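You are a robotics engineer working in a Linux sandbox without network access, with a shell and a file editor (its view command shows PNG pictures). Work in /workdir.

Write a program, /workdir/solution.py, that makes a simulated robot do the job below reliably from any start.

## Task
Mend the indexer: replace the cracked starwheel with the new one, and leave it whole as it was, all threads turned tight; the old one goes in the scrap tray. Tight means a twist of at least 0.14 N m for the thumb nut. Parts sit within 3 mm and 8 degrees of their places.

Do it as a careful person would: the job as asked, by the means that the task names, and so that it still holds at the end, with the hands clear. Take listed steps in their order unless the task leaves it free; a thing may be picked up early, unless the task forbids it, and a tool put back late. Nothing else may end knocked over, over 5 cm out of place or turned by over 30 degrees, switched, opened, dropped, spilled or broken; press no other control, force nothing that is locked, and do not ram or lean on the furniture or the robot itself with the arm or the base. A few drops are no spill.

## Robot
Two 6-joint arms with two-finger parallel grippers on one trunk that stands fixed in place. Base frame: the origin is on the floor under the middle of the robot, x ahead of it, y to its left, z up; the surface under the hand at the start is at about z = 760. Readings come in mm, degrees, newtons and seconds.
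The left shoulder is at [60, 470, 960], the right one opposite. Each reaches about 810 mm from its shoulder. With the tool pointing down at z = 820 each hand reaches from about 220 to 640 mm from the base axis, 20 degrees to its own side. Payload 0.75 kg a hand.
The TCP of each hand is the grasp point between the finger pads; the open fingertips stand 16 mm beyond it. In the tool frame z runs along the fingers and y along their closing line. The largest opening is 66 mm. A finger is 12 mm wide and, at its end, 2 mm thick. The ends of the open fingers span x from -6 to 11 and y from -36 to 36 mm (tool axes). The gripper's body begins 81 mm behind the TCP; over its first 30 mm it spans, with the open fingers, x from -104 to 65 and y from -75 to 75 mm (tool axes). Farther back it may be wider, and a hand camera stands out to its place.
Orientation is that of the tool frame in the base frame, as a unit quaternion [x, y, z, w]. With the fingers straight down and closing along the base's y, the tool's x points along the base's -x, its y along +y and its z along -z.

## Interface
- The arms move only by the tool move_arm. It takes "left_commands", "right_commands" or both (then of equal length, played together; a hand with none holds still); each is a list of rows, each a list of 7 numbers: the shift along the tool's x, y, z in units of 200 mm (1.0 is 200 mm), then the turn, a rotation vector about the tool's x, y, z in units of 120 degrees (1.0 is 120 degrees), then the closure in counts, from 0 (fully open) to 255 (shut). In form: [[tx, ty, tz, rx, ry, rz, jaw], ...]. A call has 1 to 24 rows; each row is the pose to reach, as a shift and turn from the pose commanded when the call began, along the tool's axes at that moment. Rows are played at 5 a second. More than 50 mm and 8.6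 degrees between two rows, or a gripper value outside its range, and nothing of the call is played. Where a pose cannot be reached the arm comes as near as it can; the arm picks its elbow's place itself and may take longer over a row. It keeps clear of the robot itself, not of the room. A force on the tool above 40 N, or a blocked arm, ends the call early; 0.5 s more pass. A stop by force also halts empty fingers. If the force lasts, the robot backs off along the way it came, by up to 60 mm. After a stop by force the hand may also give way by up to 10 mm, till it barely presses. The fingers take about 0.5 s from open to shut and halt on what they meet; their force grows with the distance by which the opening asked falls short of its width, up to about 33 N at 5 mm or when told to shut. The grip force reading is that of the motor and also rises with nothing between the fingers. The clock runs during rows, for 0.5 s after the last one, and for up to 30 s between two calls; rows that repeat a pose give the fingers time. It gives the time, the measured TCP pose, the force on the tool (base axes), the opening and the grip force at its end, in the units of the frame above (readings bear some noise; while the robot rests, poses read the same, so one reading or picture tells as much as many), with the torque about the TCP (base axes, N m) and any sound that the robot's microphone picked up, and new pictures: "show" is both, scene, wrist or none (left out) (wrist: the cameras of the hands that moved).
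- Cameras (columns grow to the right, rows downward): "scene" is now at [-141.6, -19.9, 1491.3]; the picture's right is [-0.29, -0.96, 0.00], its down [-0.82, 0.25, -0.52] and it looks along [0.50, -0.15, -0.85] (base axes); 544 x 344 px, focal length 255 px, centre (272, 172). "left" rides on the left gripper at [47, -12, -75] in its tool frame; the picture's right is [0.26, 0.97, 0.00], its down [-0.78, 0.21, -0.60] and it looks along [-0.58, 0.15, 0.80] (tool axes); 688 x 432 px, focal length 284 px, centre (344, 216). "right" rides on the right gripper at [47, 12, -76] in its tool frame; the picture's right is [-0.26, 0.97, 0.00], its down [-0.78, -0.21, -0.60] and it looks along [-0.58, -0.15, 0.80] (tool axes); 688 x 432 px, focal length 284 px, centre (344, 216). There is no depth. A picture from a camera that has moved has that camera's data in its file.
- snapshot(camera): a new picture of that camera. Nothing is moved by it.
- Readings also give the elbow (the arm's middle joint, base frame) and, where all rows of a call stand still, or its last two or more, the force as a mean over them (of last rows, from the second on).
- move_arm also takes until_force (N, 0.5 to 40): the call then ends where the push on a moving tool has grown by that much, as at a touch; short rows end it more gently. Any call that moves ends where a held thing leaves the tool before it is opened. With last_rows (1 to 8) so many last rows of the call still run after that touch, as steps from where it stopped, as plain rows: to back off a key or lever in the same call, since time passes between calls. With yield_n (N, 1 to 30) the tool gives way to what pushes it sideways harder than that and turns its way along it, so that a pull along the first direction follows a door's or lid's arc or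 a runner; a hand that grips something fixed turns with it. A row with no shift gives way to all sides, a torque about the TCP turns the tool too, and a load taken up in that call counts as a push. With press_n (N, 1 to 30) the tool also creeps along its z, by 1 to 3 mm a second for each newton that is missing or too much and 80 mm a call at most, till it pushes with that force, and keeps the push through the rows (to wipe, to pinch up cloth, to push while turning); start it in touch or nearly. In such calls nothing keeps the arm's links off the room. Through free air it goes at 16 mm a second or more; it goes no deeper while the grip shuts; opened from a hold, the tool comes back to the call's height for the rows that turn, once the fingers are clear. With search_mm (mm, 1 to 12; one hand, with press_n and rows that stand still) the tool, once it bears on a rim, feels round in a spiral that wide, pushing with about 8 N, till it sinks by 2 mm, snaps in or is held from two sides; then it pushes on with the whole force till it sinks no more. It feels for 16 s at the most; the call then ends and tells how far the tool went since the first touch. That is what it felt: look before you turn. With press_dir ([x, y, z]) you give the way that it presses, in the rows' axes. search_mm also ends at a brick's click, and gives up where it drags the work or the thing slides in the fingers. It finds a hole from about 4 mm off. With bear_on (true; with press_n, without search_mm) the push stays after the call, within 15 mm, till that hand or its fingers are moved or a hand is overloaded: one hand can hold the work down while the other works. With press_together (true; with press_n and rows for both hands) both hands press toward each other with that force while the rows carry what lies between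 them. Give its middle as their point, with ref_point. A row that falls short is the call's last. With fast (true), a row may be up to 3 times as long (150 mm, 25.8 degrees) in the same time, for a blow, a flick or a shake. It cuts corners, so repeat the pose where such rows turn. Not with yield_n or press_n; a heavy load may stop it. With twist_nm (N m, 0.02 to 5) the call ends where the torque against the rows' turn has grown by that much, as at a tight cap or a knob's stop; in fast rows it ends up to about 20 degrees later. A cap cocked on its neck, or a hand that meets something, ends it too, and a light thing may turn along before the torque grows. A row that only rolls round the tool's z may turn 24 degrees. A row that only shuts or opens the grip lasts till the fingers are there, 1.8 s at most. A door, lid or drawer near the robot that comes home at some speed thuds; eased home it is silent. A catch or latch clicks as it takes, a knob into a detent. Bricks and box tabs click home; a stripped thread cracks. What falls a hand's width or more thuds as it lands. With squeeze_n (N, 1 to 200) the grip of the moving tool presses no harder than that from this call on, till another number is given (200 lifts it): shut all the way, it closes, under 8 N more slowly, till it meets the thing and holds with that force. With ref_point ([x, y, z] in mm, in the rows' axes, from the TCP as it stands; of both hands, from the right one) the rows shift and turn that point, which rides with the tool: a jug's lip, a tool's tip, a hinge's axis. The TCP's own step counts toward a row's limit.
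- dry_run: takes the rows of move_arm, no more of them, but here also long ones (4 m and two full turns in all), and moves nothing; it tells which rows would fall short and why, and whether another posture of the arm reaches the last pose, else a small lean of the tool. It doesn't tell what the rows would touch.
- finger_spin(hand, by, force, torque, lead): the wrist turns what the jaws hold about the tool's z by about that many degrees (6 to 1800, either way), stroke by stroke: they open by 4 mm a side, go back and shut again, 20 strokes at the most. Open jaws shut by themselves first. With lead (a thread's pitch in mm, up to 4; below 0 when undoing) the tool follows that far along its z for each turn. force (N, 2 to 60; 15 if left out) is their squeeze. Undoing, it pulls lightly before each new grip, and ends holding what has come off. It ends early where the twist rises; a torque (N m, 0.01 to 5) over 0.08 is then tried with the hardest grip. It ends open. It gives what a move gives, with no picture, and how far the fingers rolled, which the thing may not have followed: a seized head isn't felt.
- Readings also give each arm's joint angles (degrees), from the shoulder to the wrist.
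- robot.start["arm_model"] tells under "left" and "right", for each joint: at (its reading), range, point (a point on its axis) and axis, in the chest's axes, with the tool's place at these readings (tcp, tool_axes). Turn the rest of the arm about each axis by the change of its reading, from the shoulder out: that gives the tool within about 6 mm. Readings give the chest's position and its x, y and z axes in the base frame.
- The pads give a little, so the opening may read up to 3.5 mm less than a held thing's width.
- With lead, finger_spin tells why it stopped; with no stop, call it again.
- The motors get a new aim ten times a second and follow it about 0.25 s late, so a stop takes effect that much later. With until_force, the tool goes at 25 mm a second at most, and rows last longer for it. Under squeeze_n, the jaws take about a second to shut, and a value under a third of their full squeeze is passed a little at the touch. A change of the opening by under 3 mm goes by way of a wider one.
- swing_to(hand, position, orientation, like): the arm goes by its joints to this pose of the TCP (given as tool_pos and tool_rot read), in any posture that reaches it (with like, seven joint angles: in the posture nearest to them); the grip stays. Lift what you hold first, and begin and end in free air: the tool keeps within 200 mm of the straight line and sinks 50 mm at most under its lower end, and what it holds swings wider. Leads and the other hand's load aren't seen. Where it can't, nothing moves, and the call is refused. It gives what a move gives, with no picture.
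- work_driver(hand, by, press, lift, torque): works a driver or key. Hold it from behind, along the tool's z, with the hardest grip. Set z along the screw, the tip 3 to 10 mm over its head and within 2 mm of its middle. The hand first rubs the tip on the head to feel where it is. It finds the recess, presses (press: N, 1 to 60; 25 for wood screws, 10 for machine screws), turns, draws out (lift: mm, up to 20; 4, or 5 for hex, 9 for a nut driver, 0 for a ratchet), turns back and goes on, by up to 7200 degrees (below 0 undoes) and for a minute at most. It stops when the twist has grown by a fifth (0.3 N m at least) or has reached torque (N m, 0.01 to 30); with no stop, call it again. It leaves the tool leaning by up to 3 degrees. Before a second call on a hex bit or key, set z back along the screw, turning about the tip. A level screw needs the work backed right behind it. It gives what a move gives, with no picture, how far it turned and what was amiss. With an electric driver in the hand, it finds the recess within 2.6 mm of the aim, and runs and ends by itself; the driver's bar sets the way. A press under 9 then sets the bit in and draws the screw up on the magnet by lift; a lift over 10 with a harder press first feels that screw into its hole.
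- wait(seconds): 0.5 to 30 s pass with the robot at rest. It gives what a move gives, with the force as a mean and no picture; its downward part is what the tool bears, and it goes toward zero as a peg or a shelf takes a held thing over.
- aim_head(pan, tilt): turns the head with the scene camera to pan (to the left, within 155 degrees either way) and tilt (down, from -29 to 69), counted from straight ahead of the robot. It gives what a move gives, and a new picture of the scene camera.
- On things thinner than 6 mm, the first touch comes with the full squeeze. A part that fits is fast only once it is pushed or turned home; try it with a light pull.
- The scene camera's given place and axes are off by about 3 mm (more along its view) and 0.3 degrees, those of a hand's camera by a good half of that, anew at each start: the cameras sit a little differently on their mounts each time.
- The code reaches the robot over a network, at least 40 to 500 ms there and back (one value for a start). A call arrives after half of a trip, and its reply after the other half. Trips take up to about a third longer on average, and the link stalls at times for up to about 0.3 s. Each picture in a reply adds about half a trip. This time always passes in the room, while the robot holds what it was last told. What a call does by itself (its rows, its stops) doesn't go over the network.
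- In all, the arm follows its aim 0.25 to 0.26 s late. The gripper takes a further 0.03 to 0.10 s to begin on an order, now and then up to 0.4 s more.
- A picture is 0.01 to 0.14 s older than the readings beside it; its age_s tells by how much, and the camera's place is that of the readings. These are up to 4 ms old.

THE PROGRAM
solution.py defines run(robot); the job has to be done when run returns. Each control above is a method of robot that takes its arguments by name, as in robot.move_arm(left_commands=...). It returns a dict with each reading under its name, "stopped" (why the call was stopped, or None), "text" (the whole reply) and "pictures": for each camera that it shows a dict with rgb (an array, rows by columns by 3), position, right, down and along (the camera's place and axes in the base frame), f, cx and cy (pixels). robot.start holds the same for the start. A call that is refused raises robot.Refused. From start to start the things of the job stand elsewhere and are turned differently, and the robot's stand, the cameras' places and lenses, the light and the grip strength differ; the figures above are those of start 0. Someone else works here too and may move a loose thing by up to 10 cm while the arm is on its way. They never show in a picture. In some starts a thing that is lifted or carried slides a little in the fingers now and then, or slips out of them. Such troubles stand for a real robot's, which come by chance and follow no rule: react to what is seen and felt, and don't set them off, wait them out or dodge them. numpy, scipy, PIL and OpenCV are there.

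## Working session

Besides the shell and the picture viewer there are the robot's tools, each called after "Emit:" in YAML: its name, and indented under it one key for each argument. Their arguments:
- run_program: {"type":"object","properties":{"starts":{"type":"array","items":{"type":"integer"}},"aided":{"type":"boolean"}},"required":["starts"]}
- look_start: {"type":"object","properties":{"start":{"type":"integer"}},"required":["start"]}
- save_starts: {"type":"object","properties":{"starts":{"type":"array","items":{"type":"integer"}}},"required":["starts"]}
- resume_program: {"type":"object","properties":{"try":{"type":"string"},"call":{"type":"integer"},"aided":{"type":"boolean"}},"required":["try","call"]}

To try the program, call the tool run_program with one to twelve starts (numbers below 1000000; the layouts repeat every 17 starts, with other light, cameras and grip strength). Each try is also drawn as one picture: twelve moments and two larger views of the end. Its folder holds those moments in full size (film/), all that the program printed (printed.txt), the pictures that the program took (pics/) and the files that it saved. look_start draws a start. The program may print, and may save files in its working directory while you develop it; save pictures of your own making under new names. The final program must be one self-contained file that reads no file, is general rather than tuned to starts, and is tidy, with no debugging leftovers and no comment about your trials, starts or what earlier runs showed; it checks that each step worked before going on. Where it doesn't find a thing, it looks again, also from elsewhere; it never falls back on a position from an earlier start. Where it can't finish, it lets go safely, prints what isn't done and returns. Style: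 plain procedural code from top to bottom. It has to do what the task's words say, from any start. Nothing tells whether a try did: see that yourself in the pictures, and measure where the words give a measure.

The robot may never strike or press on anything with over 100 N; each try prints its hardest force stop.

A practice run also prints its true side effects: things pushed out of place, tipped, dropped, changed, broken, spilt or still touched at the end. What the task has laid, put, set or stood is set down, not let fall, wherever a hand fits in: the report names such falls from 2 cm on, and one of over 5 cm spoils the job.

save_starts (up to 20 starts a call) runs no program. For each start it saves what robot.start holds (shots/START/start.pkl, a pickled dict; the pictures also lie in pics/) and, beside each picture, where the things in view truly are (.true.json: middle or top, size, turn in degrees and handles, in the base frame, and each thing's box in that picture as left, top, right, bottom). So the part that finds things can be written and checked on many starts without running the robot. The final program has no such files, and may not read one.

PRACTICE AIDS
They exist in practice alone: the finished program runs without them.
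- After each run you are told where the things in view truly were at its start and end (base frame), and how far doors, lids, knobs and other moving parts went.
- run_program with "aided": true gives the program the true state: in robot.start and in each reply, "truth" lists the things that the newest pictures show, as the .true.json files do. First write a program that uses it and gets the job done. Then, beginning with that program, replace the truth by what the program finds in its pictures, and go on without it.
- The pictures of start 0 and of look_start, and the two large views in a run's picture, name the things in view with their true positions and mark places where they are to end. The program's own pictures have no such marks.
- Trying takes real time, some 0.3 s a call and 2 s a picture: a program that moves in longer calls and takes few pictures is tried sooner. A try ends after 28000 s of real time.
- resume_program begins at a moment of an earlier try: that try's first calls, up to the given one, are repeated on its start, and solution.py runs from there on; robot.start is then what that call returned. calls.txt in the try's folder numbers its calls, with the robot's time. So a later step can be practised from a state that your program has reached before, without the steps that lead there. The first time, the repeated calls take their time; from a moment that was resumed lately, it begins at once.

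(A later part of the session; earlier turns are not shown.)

```bash
cd /workdir; ls runs/002_start0 runs/002_start0/pics; cat runs/002_start0/calls.txt | cut -c1-200; head -c 2500 runs/002_start0/printed.txt
```

```text
runs/002_start0:
calls.txt
film
film.png
log.pkl
pics
printed.txt
solution.py

runs/002_start0/pics:
000_left.json
000_left.png
000_right.json
000_right.png
000_scene.json
000_scene.png
002_scene.json
002_scene.png
003_left.json
003_left.png
004_left.json
004_left.png
005_left.json
005_left.png
008_scene.json
008_scene.png
009_right.json
009_right.png
009_scene.json
009_scene.png
010_right.json
010_right.png
011_right.json
011_right.png
012_right.json
012_right.png
013_right.json
013_right.png
015_right.json
015_right.png
016_right.json
016_right.png
017_right.json
017_right.png
1 3.0 s move_arm
2 4.5 s aim_head
3 6.5 s move_arm
4 8.2 s move_arm
5 10.4 s move_arm
6 12.9 s move_arm
7 14.2 s aim_head
8 16.3 s move_arm
9 17.3 s move_arm
10 18.5 s move_arm
11 20.1 s move_arm
12 21.5 s move_arm
13 23.9 s move_arm
14 25.2 s move_arm
15 26.4 s move_arm
dict_keys(['stopped', 'text', 'time', 'left_tool_pos', 'left_tool_rot', 'left_contact_force', 'left_wrist_torque', 'left_grip_width', 'left_gripper_force', 'left_joint angles', 'left_elbow', 'right_tool_pos', 'right_tool_rot', 'right_contact_force', 'right_wrist_torque', 'right_grip_width', 'right_gripper_force', 'right_joint angles', 'right_elbow', 'chest position', 'chest axes', 'head pan, tilt', 'truth', 'pictures', 'arm_model'])
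[{'name': 'new starwheel', 'centre': [362.0, -214.0, 770.0], 'size': [69.0, 69.0, 20.0], 'yaw': 16.0, 'tilt': 0, 'foot_top_z': [760.0, 780.0]}, {'name': 'thrust collar', 'centre': [410.0, 12.0, 817.0], 'size': [30.0, 30.0, 12.0], 'yaw': -90.0, 'tilt': 0, 'foot_top_z': [811.0, 823.0]}, {'name': 'thumb nut', 'centre': [410.0, 12.0, 831.0], 'size': [25.0, 25.0, 14.0], 'yaw': -90.0, 'tilt': 0, 'foot_top_z': [824.0, 838.0]}, {'name': 'cracked starwheel', 'centre': [410.0, 12.0, 801.0], 'size': [69.0, 69.0, 20.0], 'yaw': -90.0, 'tilt': 0, 'foot_top_z': [791.0, 811.0]}, {'name': 'scrap tray', 'top': [320.0, 170.0, 764.0], 'size': [116.0, 106.0], 'yaw': -90.0}, {'name': 'driver disc', 'centre': [412.0, -45.0, 794.0], 'moves': 'turns', 'axis': [0.0, 0.0, 1.0], 'pivot': [410.0, -44.0, 791.0], 'now': 0.0, 'shut_open': [0.0, 360.0]}, {'name': 'scrap tray', 'centre': [320.0, 170.0, 771.0], 'size': [125.0, 115.0, 22.0], 'yaw': -90.0, 'tilt': 0, 'foot_top_z': [760.0, 782.0]}, {'name': 'indexer leaflet', 'centre': [501.0, 325.0, 893.0], 'size': [420.0, 193.0, 265.0], 'yaw': -90.0, 'tilt': 0, 'foot_top_z': [760.0, 1025.0]}]
GOTO left [ 220  400 1080] -> [219.3, 399.4, 1080.1] [-0.003, 1.0, -0.006, 0.006] None [2.1, -2.5, 2.3] [23.4, -35.5, 0.0, 117.6, 0.4, 97.1, 23.7]
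time: 3.0
left_tool_pos: [219.3, 399.4, 1080.1]
left_tool_rot: [-0.003, 1.0, -0.006, 0.006]
left_contact_force: [2.1, -2.5, 2.3]
left_wrist_torque: [0.03, -0.1, 0.11]
left_grip_width: 66.0
left_gripper_force: 0.1
left_joint angles: [23.4, -35.5, 0.0, 117.6, 0.4, 97.1, 23.7]
left_elbow: [-55.9, 520.0, 1238.9]
right_tool_pos: [326.4, -134.9, 1000.6]
right_tool_rot: [-0.002, 1.0, -0.008, -0.007]
right_contact_force: [0.6, 1.1, 0.2]
right_wrist_torque: [-0.05, 0.0, 0.0]
right_grip_width: 66.0
right_gripper_force: 0.1
right_joint angles: [51.5, 14.8, 0.0, 81.8, 0.1, 84.6, 51.2]
right_elbow: [143.8, -365.0, 1235.2]
left joints allow a turn about the tool's z of: [190.0, -150.0]
chest position: [-0.1, 0.0, 959.9]
chest axes: [[1.0, 0.0, 0.0], [0.0, 1.0, 0.0], [0.0, 0.0, 1.0]]
head pan, t
```

```bash
cd /workdir; cat > dev/mont.py <<'EOF'
import sys
from PIL import Image
def mont(files,out,cols=2,scale=1.0,crop=None,rot=0):
    ims=[Image.open(f).convert('RGB') if isinstance(f,str) else Image.fromarray(f) for f in files]
    if crop: ims=[i.crop(crop) for i in ims]
    if rot: ims=[i.rotate(rot) for i in ims]
    ims=[i.resize((int(i.width*scale),int(i.height*scale)),Image.LANCZOS) for i in ims]
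    w=max(i.width for i in ims);h=max(i.height for i in ims)
    W=Image.new('RGB',(w*cols,h*((len(ims)+cols-1)//cols)))
    for k,i in enumerate(ims): W.paste(i,((k%cols)*w,(k//cols)*h))
    W.save(out)
EOF
cd dev; python3 -c "
from mont import *
d='/workdir/runs/002_start0/pics/'
mont([d+'002_scene.png'],'/workdir/pics/a.png',1,4,crop=(170,100,400,300))
mont([d+'003_left.png',d+'004_left.png',d+'005_left.png'],'/workdir/pics/b.png',2,1,rot=180)
"
```

```text
(no output)
```

View /workdir/pics/a.png

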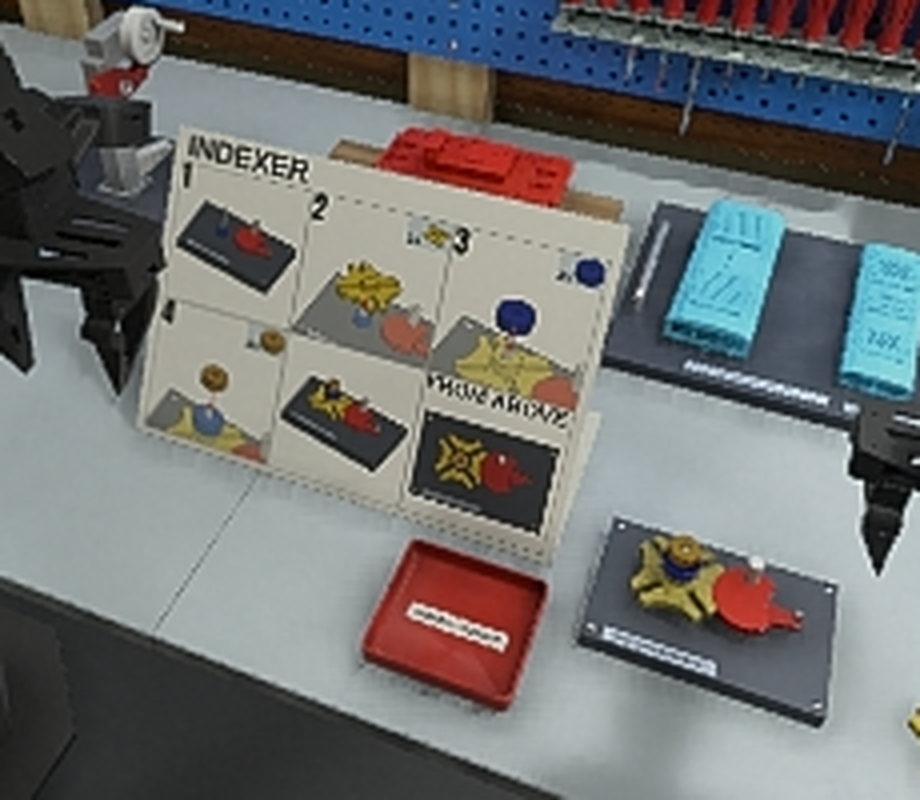

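View /workdir/pics/b.png

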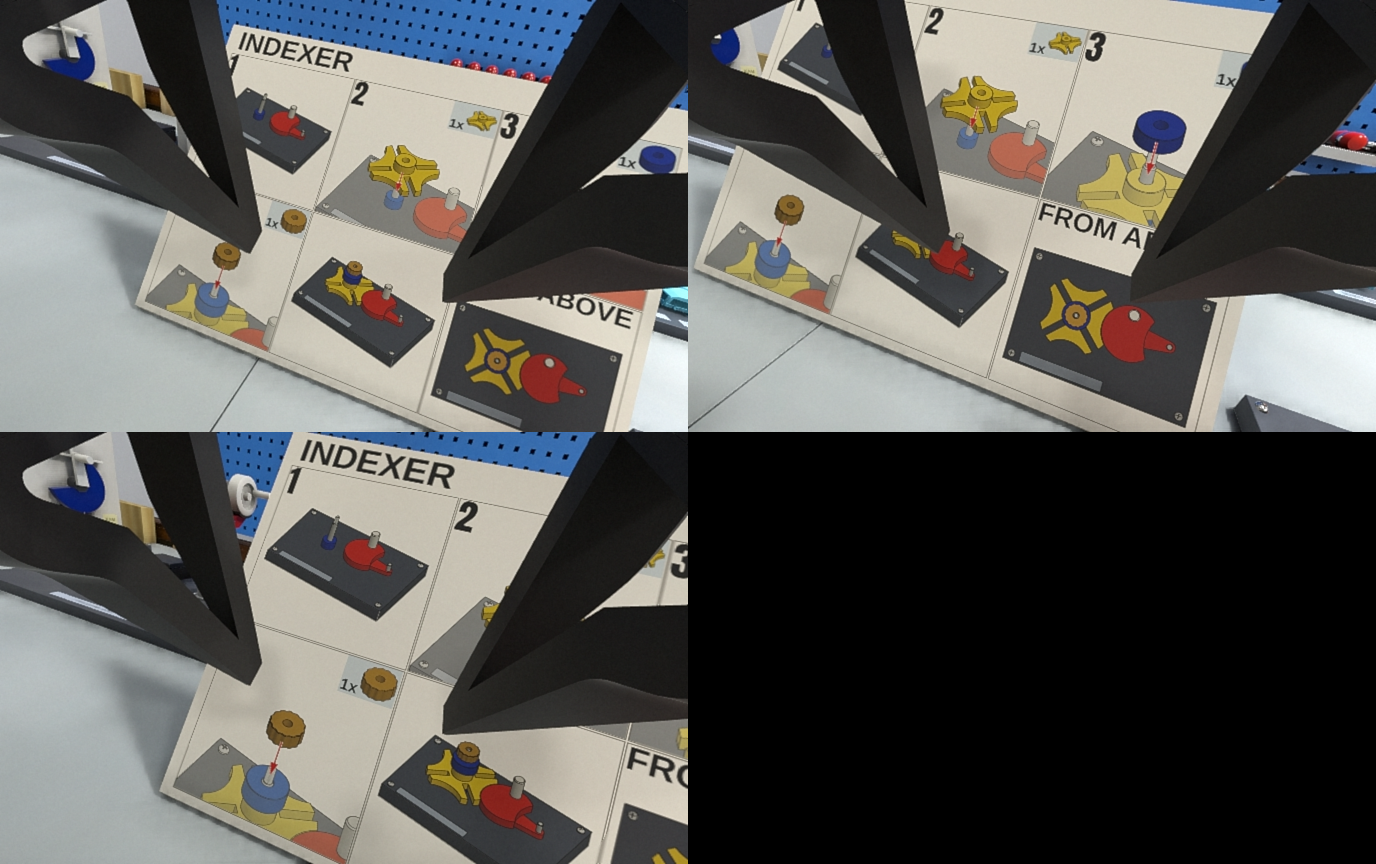

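```bash
cd /workdir/dev; python3 -c "
from mont import *
d='/workdir/runs/002_start0/pics/'
mont([d+'0%02d_right.png'%i for i in (9,11,12,13,16,17)],'/workdir/pics/b.png',2,1.2,rot=180)
"
```

```text
(no output)
```

View /workdir/pics/b.png

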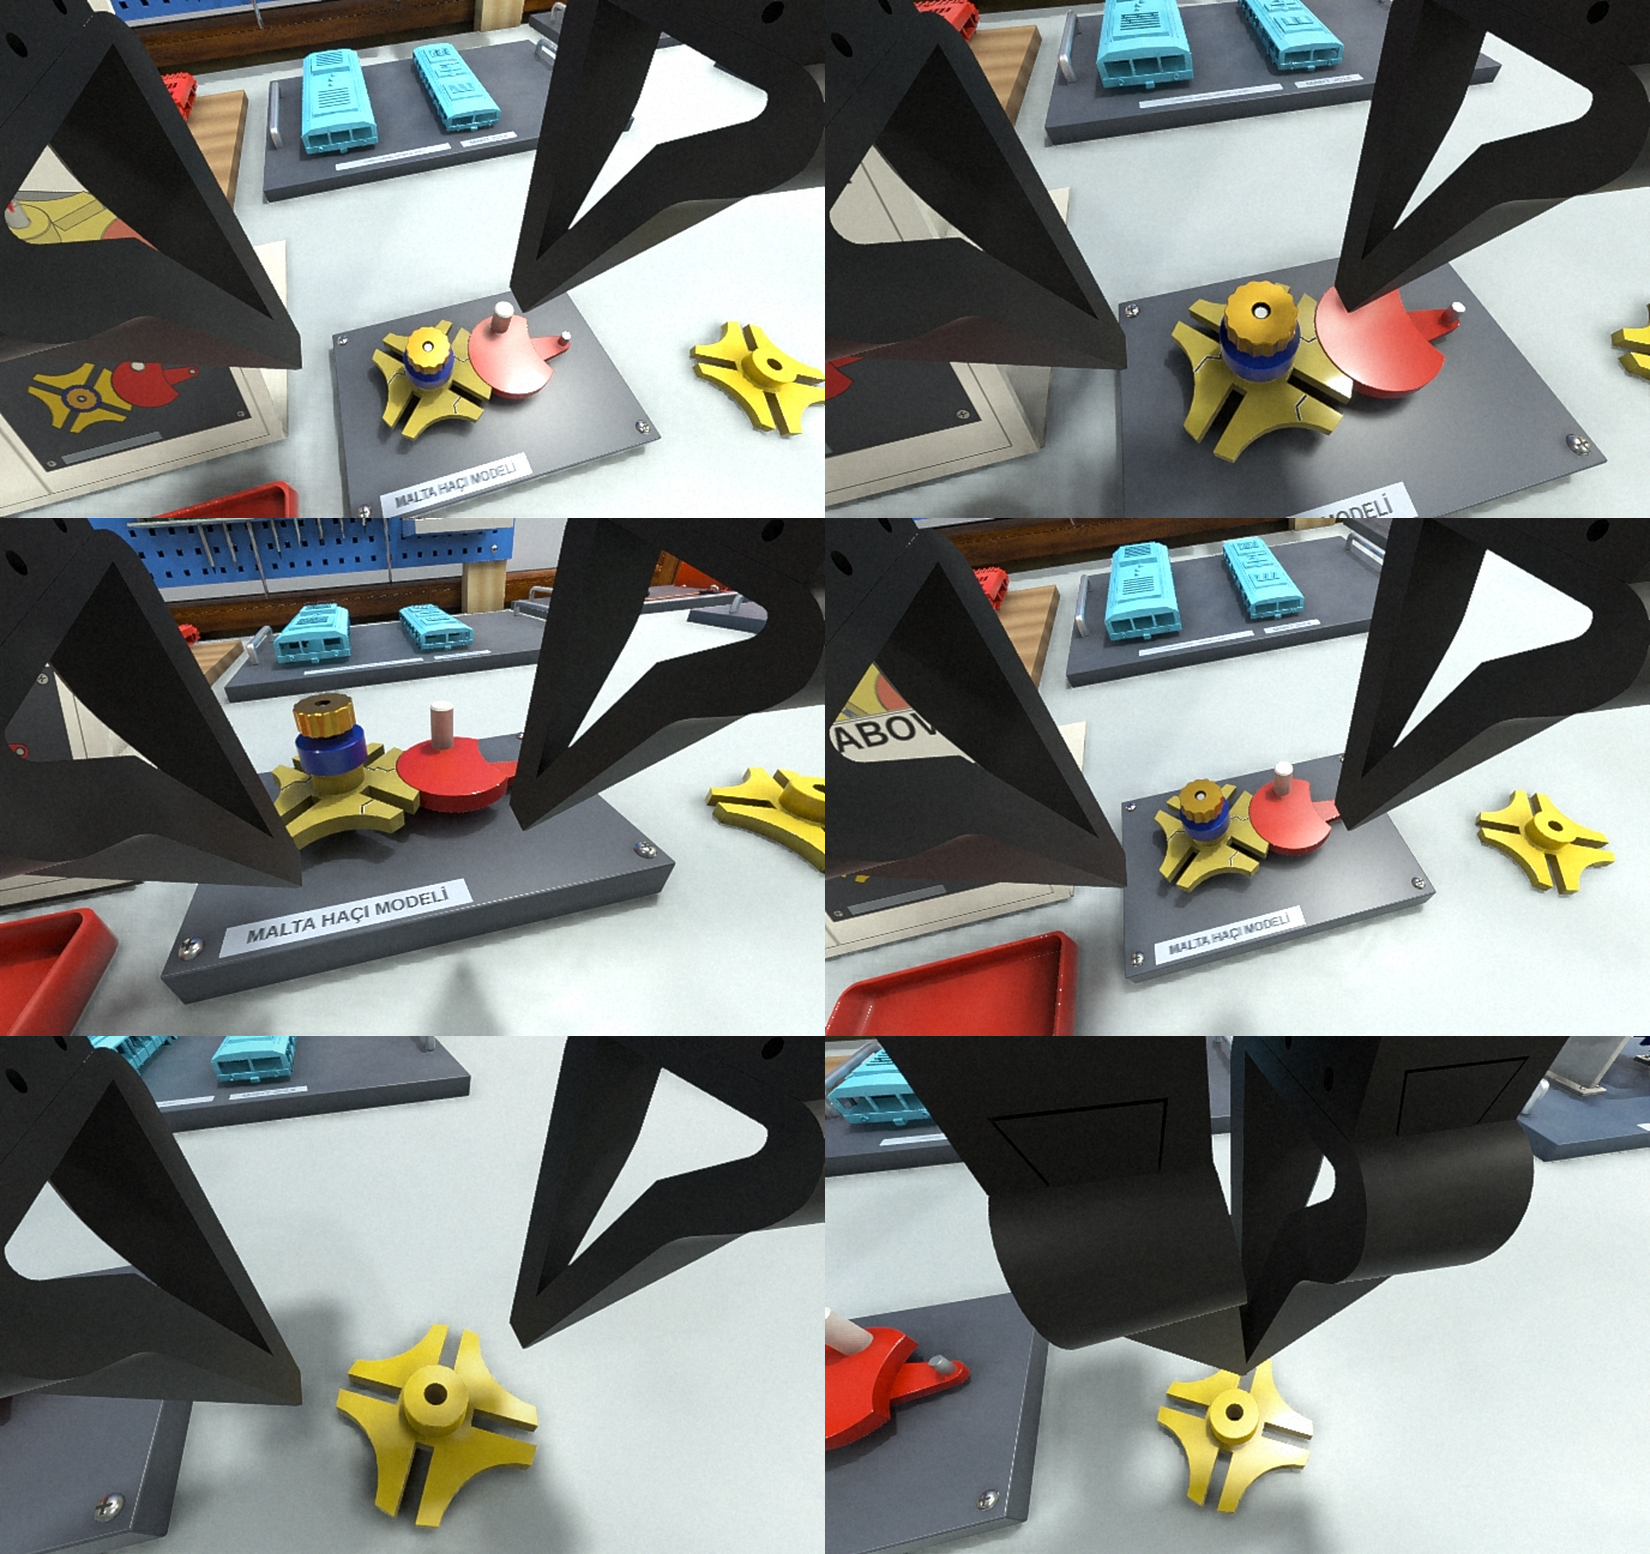

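```bash
cd /workdir/dev; cat > zoom.py <<'EOF'
import numpy as np, cv2
from PIL import Image
def zoom(img,box,s=4,grid=20,pts=None,lines=None):
    if isinstance(img,str): img=np.array(Image.open(img).convert('RGB'))
    x0,y0,x1,y1=box
    c=cv2.resize(img[y0:y1,x0:x1],None,fx=s,fy=s,interpolation=cv2.INTER_CUBIC)
    if grid:
        for x in range((x0//grid+1)*grid,x1,grid):
            X=int((x-x0+.5)*s); cv2.line(c,(X,0),(X,8),(255,0,255),1); cv2.putText(c,str(x),(X-12,20),0,.4,(255,0,255),1)
            for y in range((y0//grid+1)*grid,y1,grid):
                cv2.circle(c,(X,int((y-y0+.5)*s)),1,(255,0,255),-1)
        for y in range((y0//grid+1)*grid,y1,grid):
            Y=int((y-y0+.5)*s); cv2.line(c,(0,Y),(8,Y),(255,0,255),1); cv2.putText(c,str(y),(10,Y+4),0,.4,(255,0,255),1)
    for P,col in (pts or []):
        for p in P:
            if np.all(np.isfinite(p)) and np.abs(p).max()<5000:
                cv2.circle(c,(int((p[0]-x0+.5)*s*16),int((p[1]-y0+.5)*s*16)),20,col,-1,cv2.LINE_AA,4)
    return c
EOF
python3 -c "
from zoom import *
d='/workdir/runs/002_start0/pics/'
a=zoom(d+'009_right.png',(120,0,430,205),5)
Image.fromarray(a).save('/workdir/pics/a.png')
a=zoom(d+'012_right.png',(110,20,570,300),3.5)
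Image.fromarray(a).save('/workdir/pics/b.png')
"
```

```text
(no output)
```

View /workdir/pics/a.png

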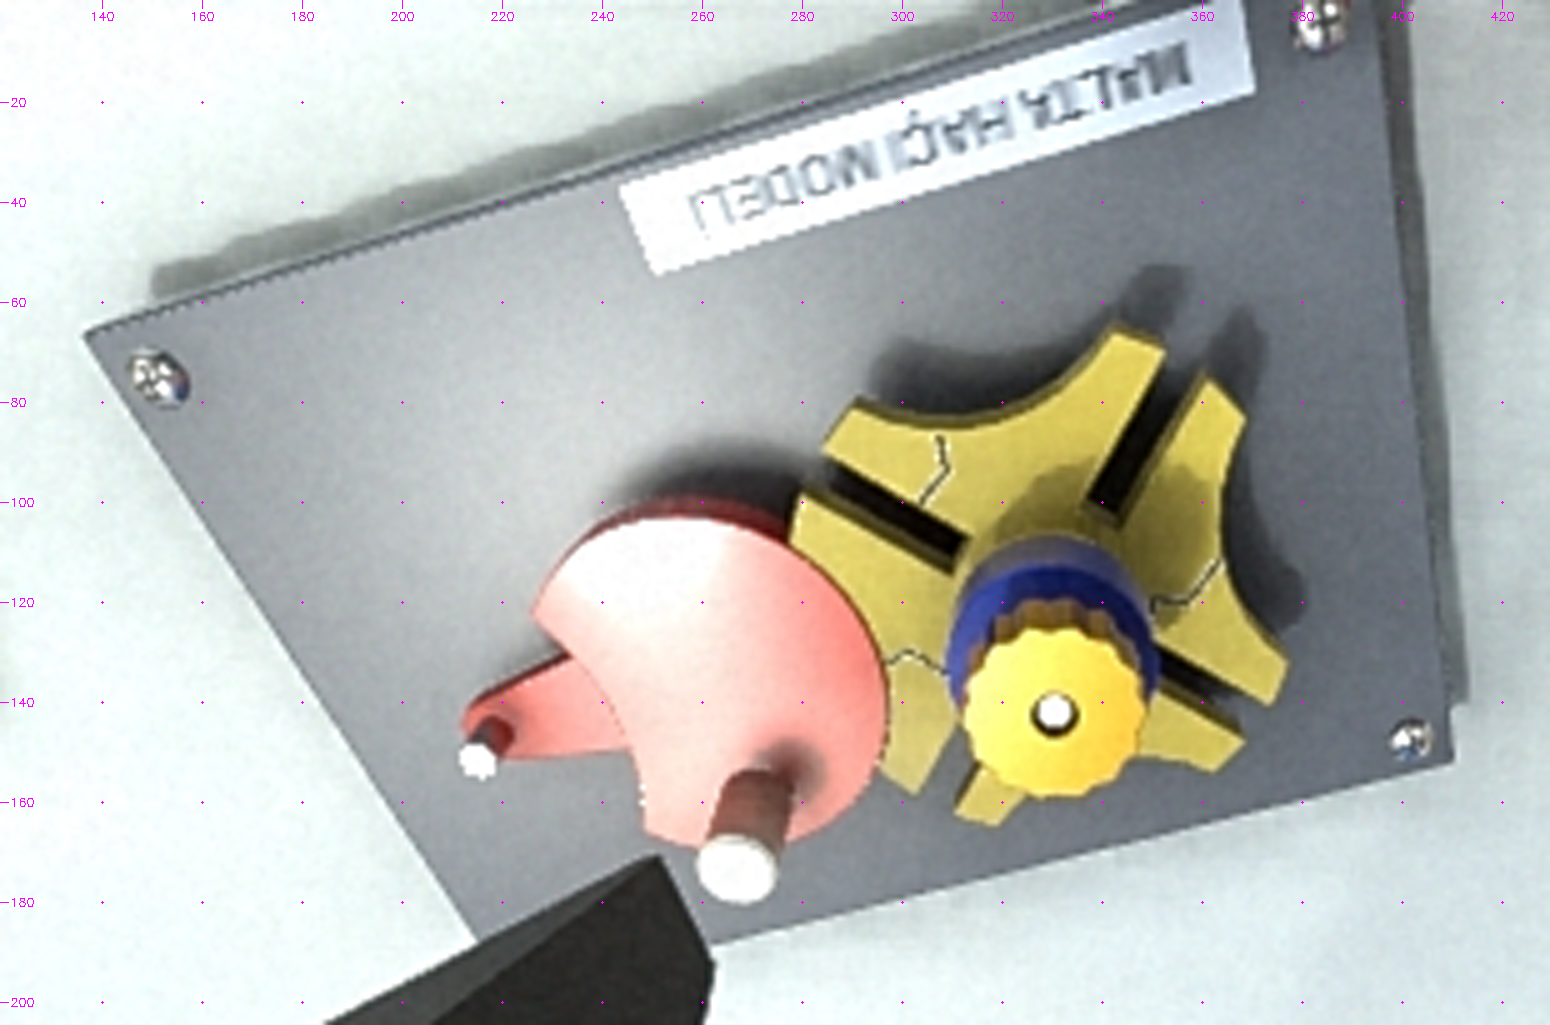

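View /workdir/pics/b.png

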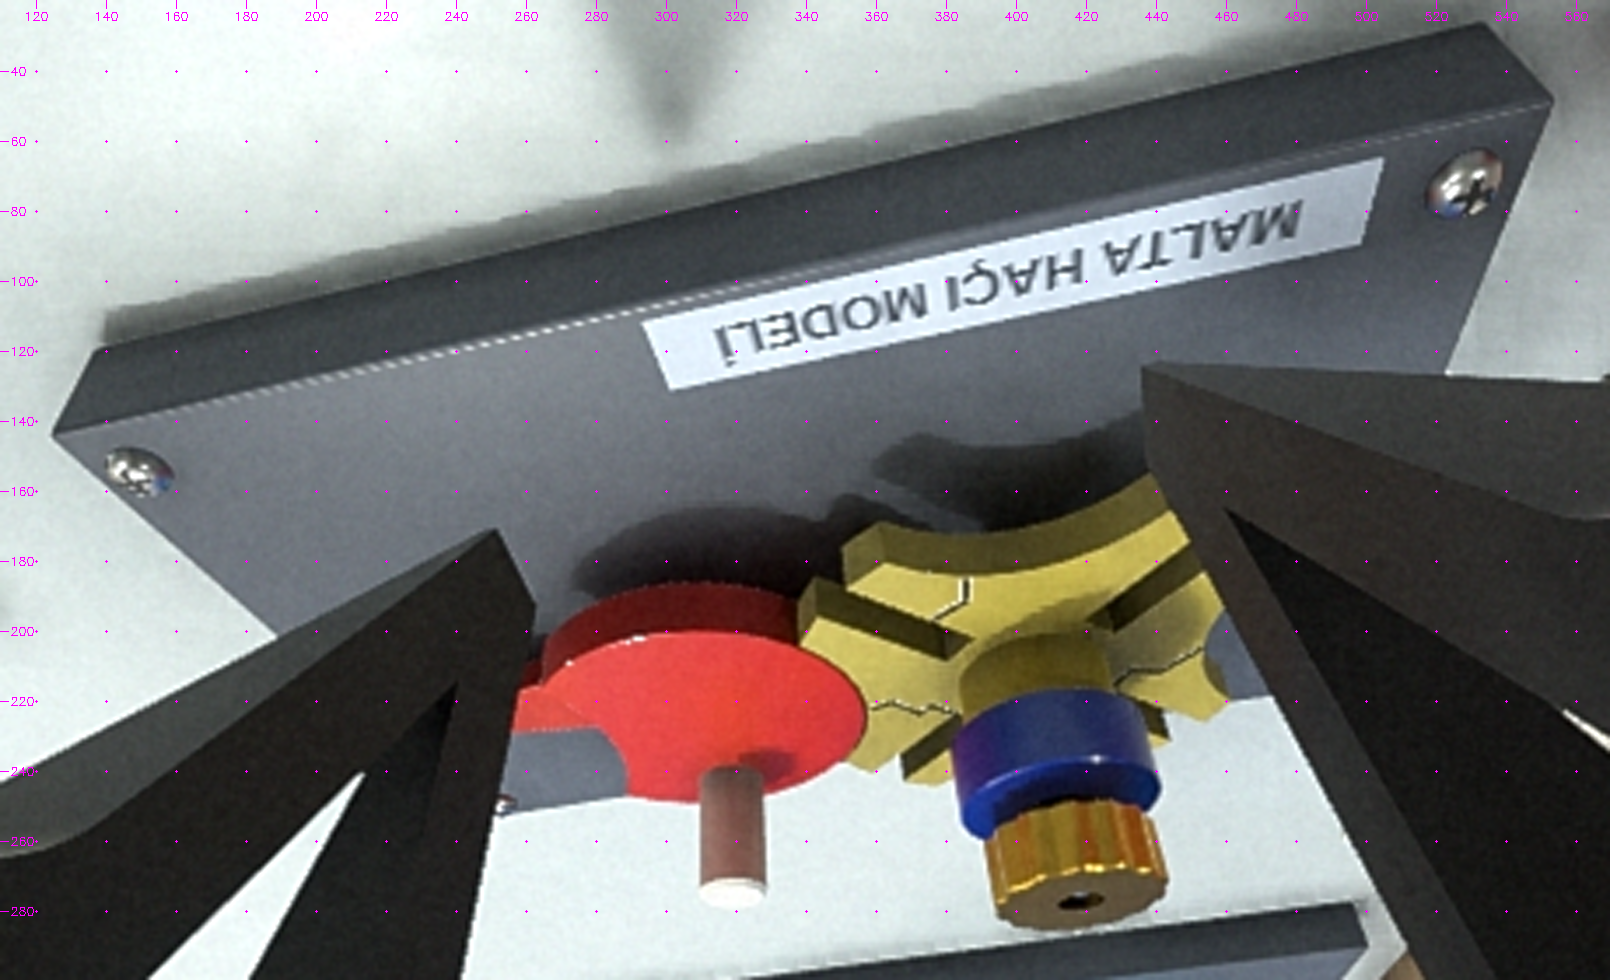

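```bash
cd /workdir/dev; cat > ba0.py <<'EOF'
import numpy as np, json
from scipy.optimize import least_squares
from scipy.spatial.transform import Rotation as Rot
d='/workdir/runs/002_start0/pics/'
def cam(n):
    j=json.load(open(d+n+'.json')); R=np.array([j['right'],j['down'],j['along']]).T
    return np.array(j['position']),Rot.from_matrix(R).as_matrix(),j
obs={'009_right':((120,0,5),{'cNR':(83,334),'cFL':(1455,762),'sNR':(160,378),'sNL':(1322,22),'sFL':(1411,741),'lNR':(618,183),'lFR':(655,276),'lFL':(1256,91),'nut':(1055,712),'han':(737,868),'pin':(478,761),
 't0':(856,405),'t1':(822,445),'t2':(803,493),'t3':(790,540),'t4':(1113,331),'t5':(1165,352),'t6':(1204,380),'t7':(1246,418),'t8':(1289,663),'t9':(1272,707),'t10':(1245,742),'t11':(1214,773),'t12':(998,826),'t13':(955,813),'t14':(916,795),'d0':(530,612),'d1':(645,832)}),
 '012_right':((110,20,3.5),{'cNR':(52,435),'bNR':(96,350),'cNL':(1554,100),'bNL':(1485,22),'sNR':(139,472),'sNL':(1465,184),'sFR':(503,804),'lNR':(641,322),'lFR':(670,391),'lFL':(1361,244),'lNL':(1384,156),'nut':(1081,900),'han':(733,893),'t0':(883,561),'t1':(845,587),'t2':(815,617),'u0':(878,521),'u1':(841,546),'u2':(815,577)})}
P0=dict(xn=-60,xf=60,yr=-120,yl=50,zp=775,si=7,zs=777,lxn=-55,lxf=-42,lyr=-40,lyl=35,hx=15,hy=-56,hz=820,zw=799,ra=39.6,w=3.5,a=34.5,b=20)
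K=list(P0)
def pts(P):
    P=type('o',(),P)
    o={}
    for n,x,sx in(('N',P.xn,1),('F',P.xf,-1)):
        for m,y,sy in(('R',P.yr,1),('L',P.yl,-1)):
            o['c'+n+m]=(x,y,P.zp);o['b'+n+m]=(x,y,760);o['s'+n+m]=(x+sx*P.si,y+sy*P.si,P.zs)
            o['l'+n+m]=(P.lxn if n=='N' else P.lxf,P.lyr if m=='R' else P.lyl,P.zp+.2)
    o['nut']=(0,0,838);o['han']=(P.hx,P.hy,P.hz)
    s=2**-.5
    def quad(sx,sy): return [(sx*P.a,sy*P.b),(sx*s*(P.ra+P.w),sy*s*(P.ra-P.w)),(sx*s*(P.ra-P.w),sy*s*(P.ra+P.w)),(sx*P.b,sy*P.a)]
    T=quad(-1,-1)+quad(-1,1)+quad(1,1)[::-1]+quad(1,-1)
    for i,t in enumerate(T): o['t%d'%i]=(*t,P.zw);o['u%d'%i]=(*t,791)
    return o
def res(v,show=False):
    P=dict(zip(K,v)); o=pts(P); r=[]
    for i,(n,((x0,y0,s),ob)) in enumerate(obs.items()):
        c,R,j=cam(n); e=v[len(K)+6*i:len(K)+6*i+6]
        c=c+e[:3]-[410,12,0]; R=Rot.from_rotvec(e[3:],degrees=True).as_matrix()@R
        for k,(X,Y) in ob.items():
            u=np.array([x0+X/s,y0+Y/s])
            if k in o:
                q=R.T@(np.array(o[k])-c); r+=list(j['f']*q[:2]/q[2]+[344,216]-u)
                if show: print(n,k,np.round(r[-2:],1),end='; ')
            elif show:
                ray=R@np.array([*(u-[344,216])/j['f'],1]); print('\n',k,np.round(c+ray*(799-c[2])/ray[2],1))
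        r+=list(e*0.01)
    return np.array(r)
v=least_squares(res,list(P0.values())+[0]*12).x
res(v,True);print()
print({k:round(float(x),1) for k,x in zip(K,v)}); print(np.round(v[len(K):].reshape(-1,6),1))
EOF
python3 ba0.py
```

```text
009_right cNR [0.1 0. ]; 009_right cFL [-0.2  0.4]; 009_right sNR [-0.1 -0.4]; 009_right sNL [-0.1 -0.4]; 009_right sFL [ 0. -0.]; 009_right lNR [0.4 0.6]; 009_right lFR [ 0.2 -0.3]; 009_right lFL [0.1 0.4]; 009_right nut [-0.   0.2]; 009_right han [-0.1  0. ]; 
 pin [ 4.00e-01 -9.76e+01  7.99e+02]
009_right t0 [-0.7  0.1]; 009_right t1 [0.  0.5]; 009_right t2 [-0.3  0.2]; 009_right t3 [0.1 0.6]; 009_right t4 [ 0.3 -0.1]; 009_right t5 [-0.1 -0.3]; 009_right t6 [ 0.9 -0.1]; 009_right t7 [-0.  -0.2]; 009_right t8 [ 0.1 -0.1]; 009_right t9 [-0.3 -0.6]; 009_right t10 [ 0.  -0.3]; 009_right t11 [-0.1 -0.2]; 009_right t12 [-0.2  0. ]; 009_right t13 [-0.1  0.2]; 009_right t14 [-0.1 -0.1]; 
 d0 [-19.9 -77.4 799. ]

 d1 [ 19.8 -77.5 799. ]
012_right cNR [-0.   0.5]; 012_right bNR [0.2 0. ]; 012_right cNL [ 0.4 -0.3]; 012_right bNL [-0.2  0. ]; 012_right sNR [ 0.3 -0.1]; 012_right sNL [-0.1  0.3]; 012_right sFR [-0.6  0. ]; 012_right lNR [-0.2 -0.3]; 012_right lFR [-0.2 -0.2]; 012_right lFL [-0.3  0. ]; 012_right lNL [ 0.2 -0.2]; 012_right nut [-0.6 -0. ]; 012_right han [ 0.1 -0. ]; 012_right t0 [0.3 0.1]; 012_right t1 [0.1 0.2]; 012_right t2 [ 0.5 -0.4]; 012_right u0 [ 0.2 -0. ]; 012_right u1 [0.1 0.5]; 012_right u2 [-0.4 -0.2]; 
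{'xn': -68.8, 'xf': 56.4, 'yr': -128.3, 'yl': 63.6, 'zp': 778.4, 'si': 7.6, 'zs': 779.6, 'lxn': -66.6, 'lxf': -55.2, 'lyr': -44.2, 'lyl': 46.0, 'hx': 19.1, 'hy': -56.8, 'hz': 821.7, 'zw': 798.6, 'ra': 40.0, 'w': 3.8, 'a': 35.2, 'b': 19.3}
[[ -6.4   6.3  13.1   2.6  -3.1   1.1]
 [-12.    3.9   0.3   0.5  -1.7   2.3]]
```

```bash
cd /workdir; cat > solution.py <<'EOF'
import numpy as np, pickle
from scipy.spatial.transform import Rotation as Rot
DOWN=np.diag([-1.,1,-1])
def run(robot):
    last=[robot.start]
    log=[]
    def pose(h):
        r=last[0]
        return np.array(r[h+'_tool_pos']), Rot.from_quat(r[h+'_tool_rot']).as_matrix()
    cmd={h:pose(h) for h in('left','right')}
    def goto(h,p,R,jaw=0,show=None,step=30,hold=1,tag=''):
        p0,R0=cmd[h]; p=np.array(p,float)
        d=R0.T@(p-p0); w=Rot.from_matrix(R0.T@R).as_rotvec(degrees=True)
        n=int(max(np.linalg.norm(d)/step,np.linalg.norm(w)/7))+1
        rows=[[*(d*(i+1)/n/200),*(w*(i+1)/n/120),jaw] for i in range(n)]
        rows+=[rows[-1]]*hold
        kw={h+'_commands':[[float(x) for x in r] for r in rows]}
        if show: kw['show']=show
        r=robot.move_arm(**kw); last[0]=r; cmd[h]=(p,R)
        q,Q=pose(h)
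        print(tag,h,np.round(p,1),'err',np.round(q-p,1),np.round(Rot.from_matrix(Q@R.T).as_rotvec(degrees=True),1),r['stopped'],r[h+'_contact_force'],r[h+'_joint angles'], r[h+'_grip_width'])
        r['cmd']=(h,p,R); log.append(r)
        return r
    Ry=lambda a: Rot.from_euler('y',a,degrees=True).as_matrix()
    Rx=lambda a: Rot.from_euler('x',a,degrees=True).as_matrix()
    Rz=lambda a: Rot.from_euler('z',a,degrees=True).as_matrix()
    goto('right',[300,-300,1000],DOWN)
    goto('left',[330,60,960],DOWN,show='wrist')
    goto('left',[380,12,920],DOWN,show='wrist')
    p=np.array([405.,12,875])
    goto('left',p,DOWN,show='wrist')
    for ax in range(3):
        for s in [1]*4+[-1]*8+[1]*4:
            p[ax]+=s*1.5
            goto('left',p,DOWN,show='wrist' if abs(p-[405,12,875]).sum() in (0,6) else None,tag='s')
    for a in (30,60,-30,-60,0):
        goto('left',p,Rz(a)@DOWN,show='wrist',tag='yaw')
    goto('left',[350,12,860],Ry(-20)@DOWN,show='wrist')
    goto('left',[380,50,880],Rx(-20)@DOWN,show='wrist')
    goto('left',[320,170,900],DOWN,show='wrist')
    goto('left',[300,170,830],DOWN,show='wrist')
    goto('left',[300,170,900],DOWN)
    goto('left',[300,300,950],DOWN)
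    goto('right',[300,-260,850],DOWN,show='wrist')
    for j in (64,128,165,200,255,0):
        goto('right',[300,-260,850],DOWN,jaw=j,show='wrist',hold=4)
    goto('right',[362,-214,850],DOWN,show='wrist')
    goto('right',[362,-214,830],Rz(30)@DOWN,show='wrist')
    goto('right',[330,-214,820],Ry(-25)@DOWN,show='wrist')
    goto('right',[330,-214,900],DOWN)
    goto('right',[400,-30,900],Rz(45)@DOWN,show='wrist')
    goto('right',[390,0,880],Rz(90)@DOWN,show='both')
    pickle.dump(log,open('log.pkl','wb'))
EOF
```

```text
(no output)
```

Emit:
run_program:
  starts: [0]
  aided: true

```text
start 0: the program ran to its end; ended at 101 s after 76 calls; force stops 0; side effects: none; picture: runs/003_start0/film.png
truly, at the start (base frame, mm): new starwheel middle [362.0, -214.0, 770.0], turned 16.0 degrees; thrust collar middle [410.0, 12.0, 817.0], turned -90.0 degrees; thumb nut middle [410.0, 12.0, 831.0], turned -90.0 degrees; cracked starwheel middle [410.0, 12.0, 801.0], turned -90.0 degrees; scrap tray top [320.0, 170.0, 764.0], turned -90.0 degrees; driver disc middle [412.0, -45.0, 794.0], turned to 0.0 degrees (shut 0.0, open 360.0); scrap tray middle [320.0, 170.0, 771.0], turned -90.0 degrees; indexer leaflet middle [501.0, 325.0, 893.0], turned -90.0 degrees
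truly, at the end (base frame, mm): new starwheel middle [362.0, -214.0, 770.0], turned 16.0 degrees; thrust collar middle [410.0, 12.0, 817.0], turned -90.0 degrees; thumb nut middle [410.0, 12.0, 831.0], turned -90.0 degrees; cracked starwheel middle [410.0, 12.0, 801.0], turned -90.0 degrees; scrap tray top [320.0, 170.0, 764.0], turned -90.0 degrees; driver disc middle [412.0, -45.0, 794.0], turned to 0.0 degrees (shut 0.0, open 360.0); scrap tray middle [320.0, 170.0, 771.0], turned -90.0 degrees; indexer leaflet middle [501.0, 325.0, 893.0], turned -90.0 degrees; model carrier middle [671.0, 352.0, 805.0], turned -91.0 degrees; model railcar middle [823.0, 32.0, 802.0], turned -93.0 degrees
truly, parts that move: driver disc turns from 0 (shut) to 360 (open) degrees: 0 at the start, 0 to 0 on the way, 0 at the end
6.6, 52.6] 66.0
 left [350.  12. 860.] err [ 0.6 -0.3 -8. ] [ 1.   0.5 -0.3] None [3.9, -9.1, -0.6] [64.1, 39.1, 0.0, 73.4, -20.5, 61.1, 72.5] 66.0
 left [380.  50. 880.] err [-0.1 -1.6 -7.3] [0.5 0.5 0. ] None [5.2, -6.7, -2.2] [47.9, 31.1, 0.0, 83.5, 16.8, 52.2, 39.0] 66.0
 left [320. 170. 900.] err [ 1.5 -0.7 -2.7] [0.1 0.2 0.1] None [4.6, -4.9, -1.3] [49.0, 14.6, 0.0, 102.8, 0.1, 62.8, 49.0] 66.0
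 left [300. 170. 830.] err [ 3.  -3.3  5.8] [-0.7 -0.6  0.1] None [1.4, -1.5, 2.1] [51.3, 18.7, 0.0, 110.5, 0.0, 49.9, 51.3] 66.0
 left [300. 170. 900.] err [-2.   3.2 -6. ] [0.8 0.6 0.1] None [-0.7, 0.8, -3.8] [51.3, 12.3, 0.0, 106.9, 0.0, 61.8, 51.4] 66.0
 left [300. 300. 950.] err [-0.2 -1.9 -0.5] [-0.3 -0.2  0.2] None [4.0, -3.7, 0.1] [35.5, -8.0, 0.0, 120.7, 0.2, 66.9, 35.5] 66.0
 right [ 300. -260.  850.] err [3.  1.9 3.8] [ 0.7 -0.5 -0.2] None [1.4, 0.2, 2.8] [40.9, 6.7, 0.0, 124.5, 0.4, 48.1, 40.8] 66.0
 right [ 300. -260.  850.] err [2.6 1.6 2.6] [ 0.8 -0.5 -0.3] None [1.2, 0.5, 2.3] [41.0, 6.7, 0.0, 124.8, 0.3, 47.6, 41.2] 48.9
 right [ 300. -260.  850.] err [1.5 2.1 2.5] [ 0.8 -0.3 -0.1] None [0.7, 0.6, 0.0] [41.0, 6.7, 0.0, 124.8, 0.6, 47.8, 40.7] 33.0
 right [ 300. -260.  850.] err [1.4 1.8 2.3] [ 0.8 -0.3 -0.1] None [1.0, 1.9, 1.7] [41.0, 6.7, 0.0, 124.8, 0.5, 47.7, 40.7] 22.9
 right [ 300. -260.  850.] err [1.5 1.6 2.2] [ 0.7 -0.3 -0.2] None [0.5, -1.1, 1.2] [41.0, 6.7, 0.0, 124.9, 0.4, 47.7, 40.8] 14.0
 right [ 300. -260.  850.] err [1.6 1.3 2. ] [ 0.6 -0.5 -0.2] None [0.1, -0.5, 2.1] [41.0, 6.7, 0.0, 124.9, 0.3, 47.7, 41.0] 0.0
 right [ 300. -260.  850.] err [0.6 1.3 1.8] [ 0.6 -0.1 -0.2] None [-1.6, -0.9, 1.0] [41.0, 6.8, 0.0, 124.9, 0.6, 47.9, 40.8] 66.0
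 right [ 362. -214.  850.] err [-2.8  1.1  2. ] [0.3 0.3 0.2] None [-4.8, -4.0, 0.1] [40.5, 18.3, 0.0, 107.3, 0.6, 54.5, 39.9] 66.0
 right [ 362. -214.  830.] err [1.3 4.8 4.8] [ 0.9 -0.3 -0.3] None [-0.6, 1.5, 2.6] [40.4, 20.6, 0.0, 107.6, 0.7, 51.1, 10.3] 66.0
 right [ 330. -214.  820.] err [ 1.9  0.6 -1.6] [-0.1  0.  -0.1] None [3.7, 3.5, -3.1] [53.8, 14.5, 0.0, 127.3, -42.8, 30.1, 89.9] 66.0
 right [ 330. -214.  900.] err [-4.6 -1.3 -6.2] [-0.6  0.6  0.1] None [-0.2, -0.3, -2.8] [43.9, 10.2, 0.0, 110.1, -0.1, 60.6, 43.7] 66.0
 right [400. -30. 900.] err [ 2.2 -2.   1. ] [ 0.1  0.1 -0.5] None [-7.2, -8.2, -2.0] [52.0, 46.1, 0.0, 48.6, 0.1, 85.5, 7.4] 66.0
 right [390.   0. 880.] err [ 2.6 -2.   1.6] [-0.2  0.  -0.5] None [-8.0, -10.9, -0.2] [54.6, 52.8, 0.0, 39.6, -0.1, 87.7, -34.9] 66.0
```

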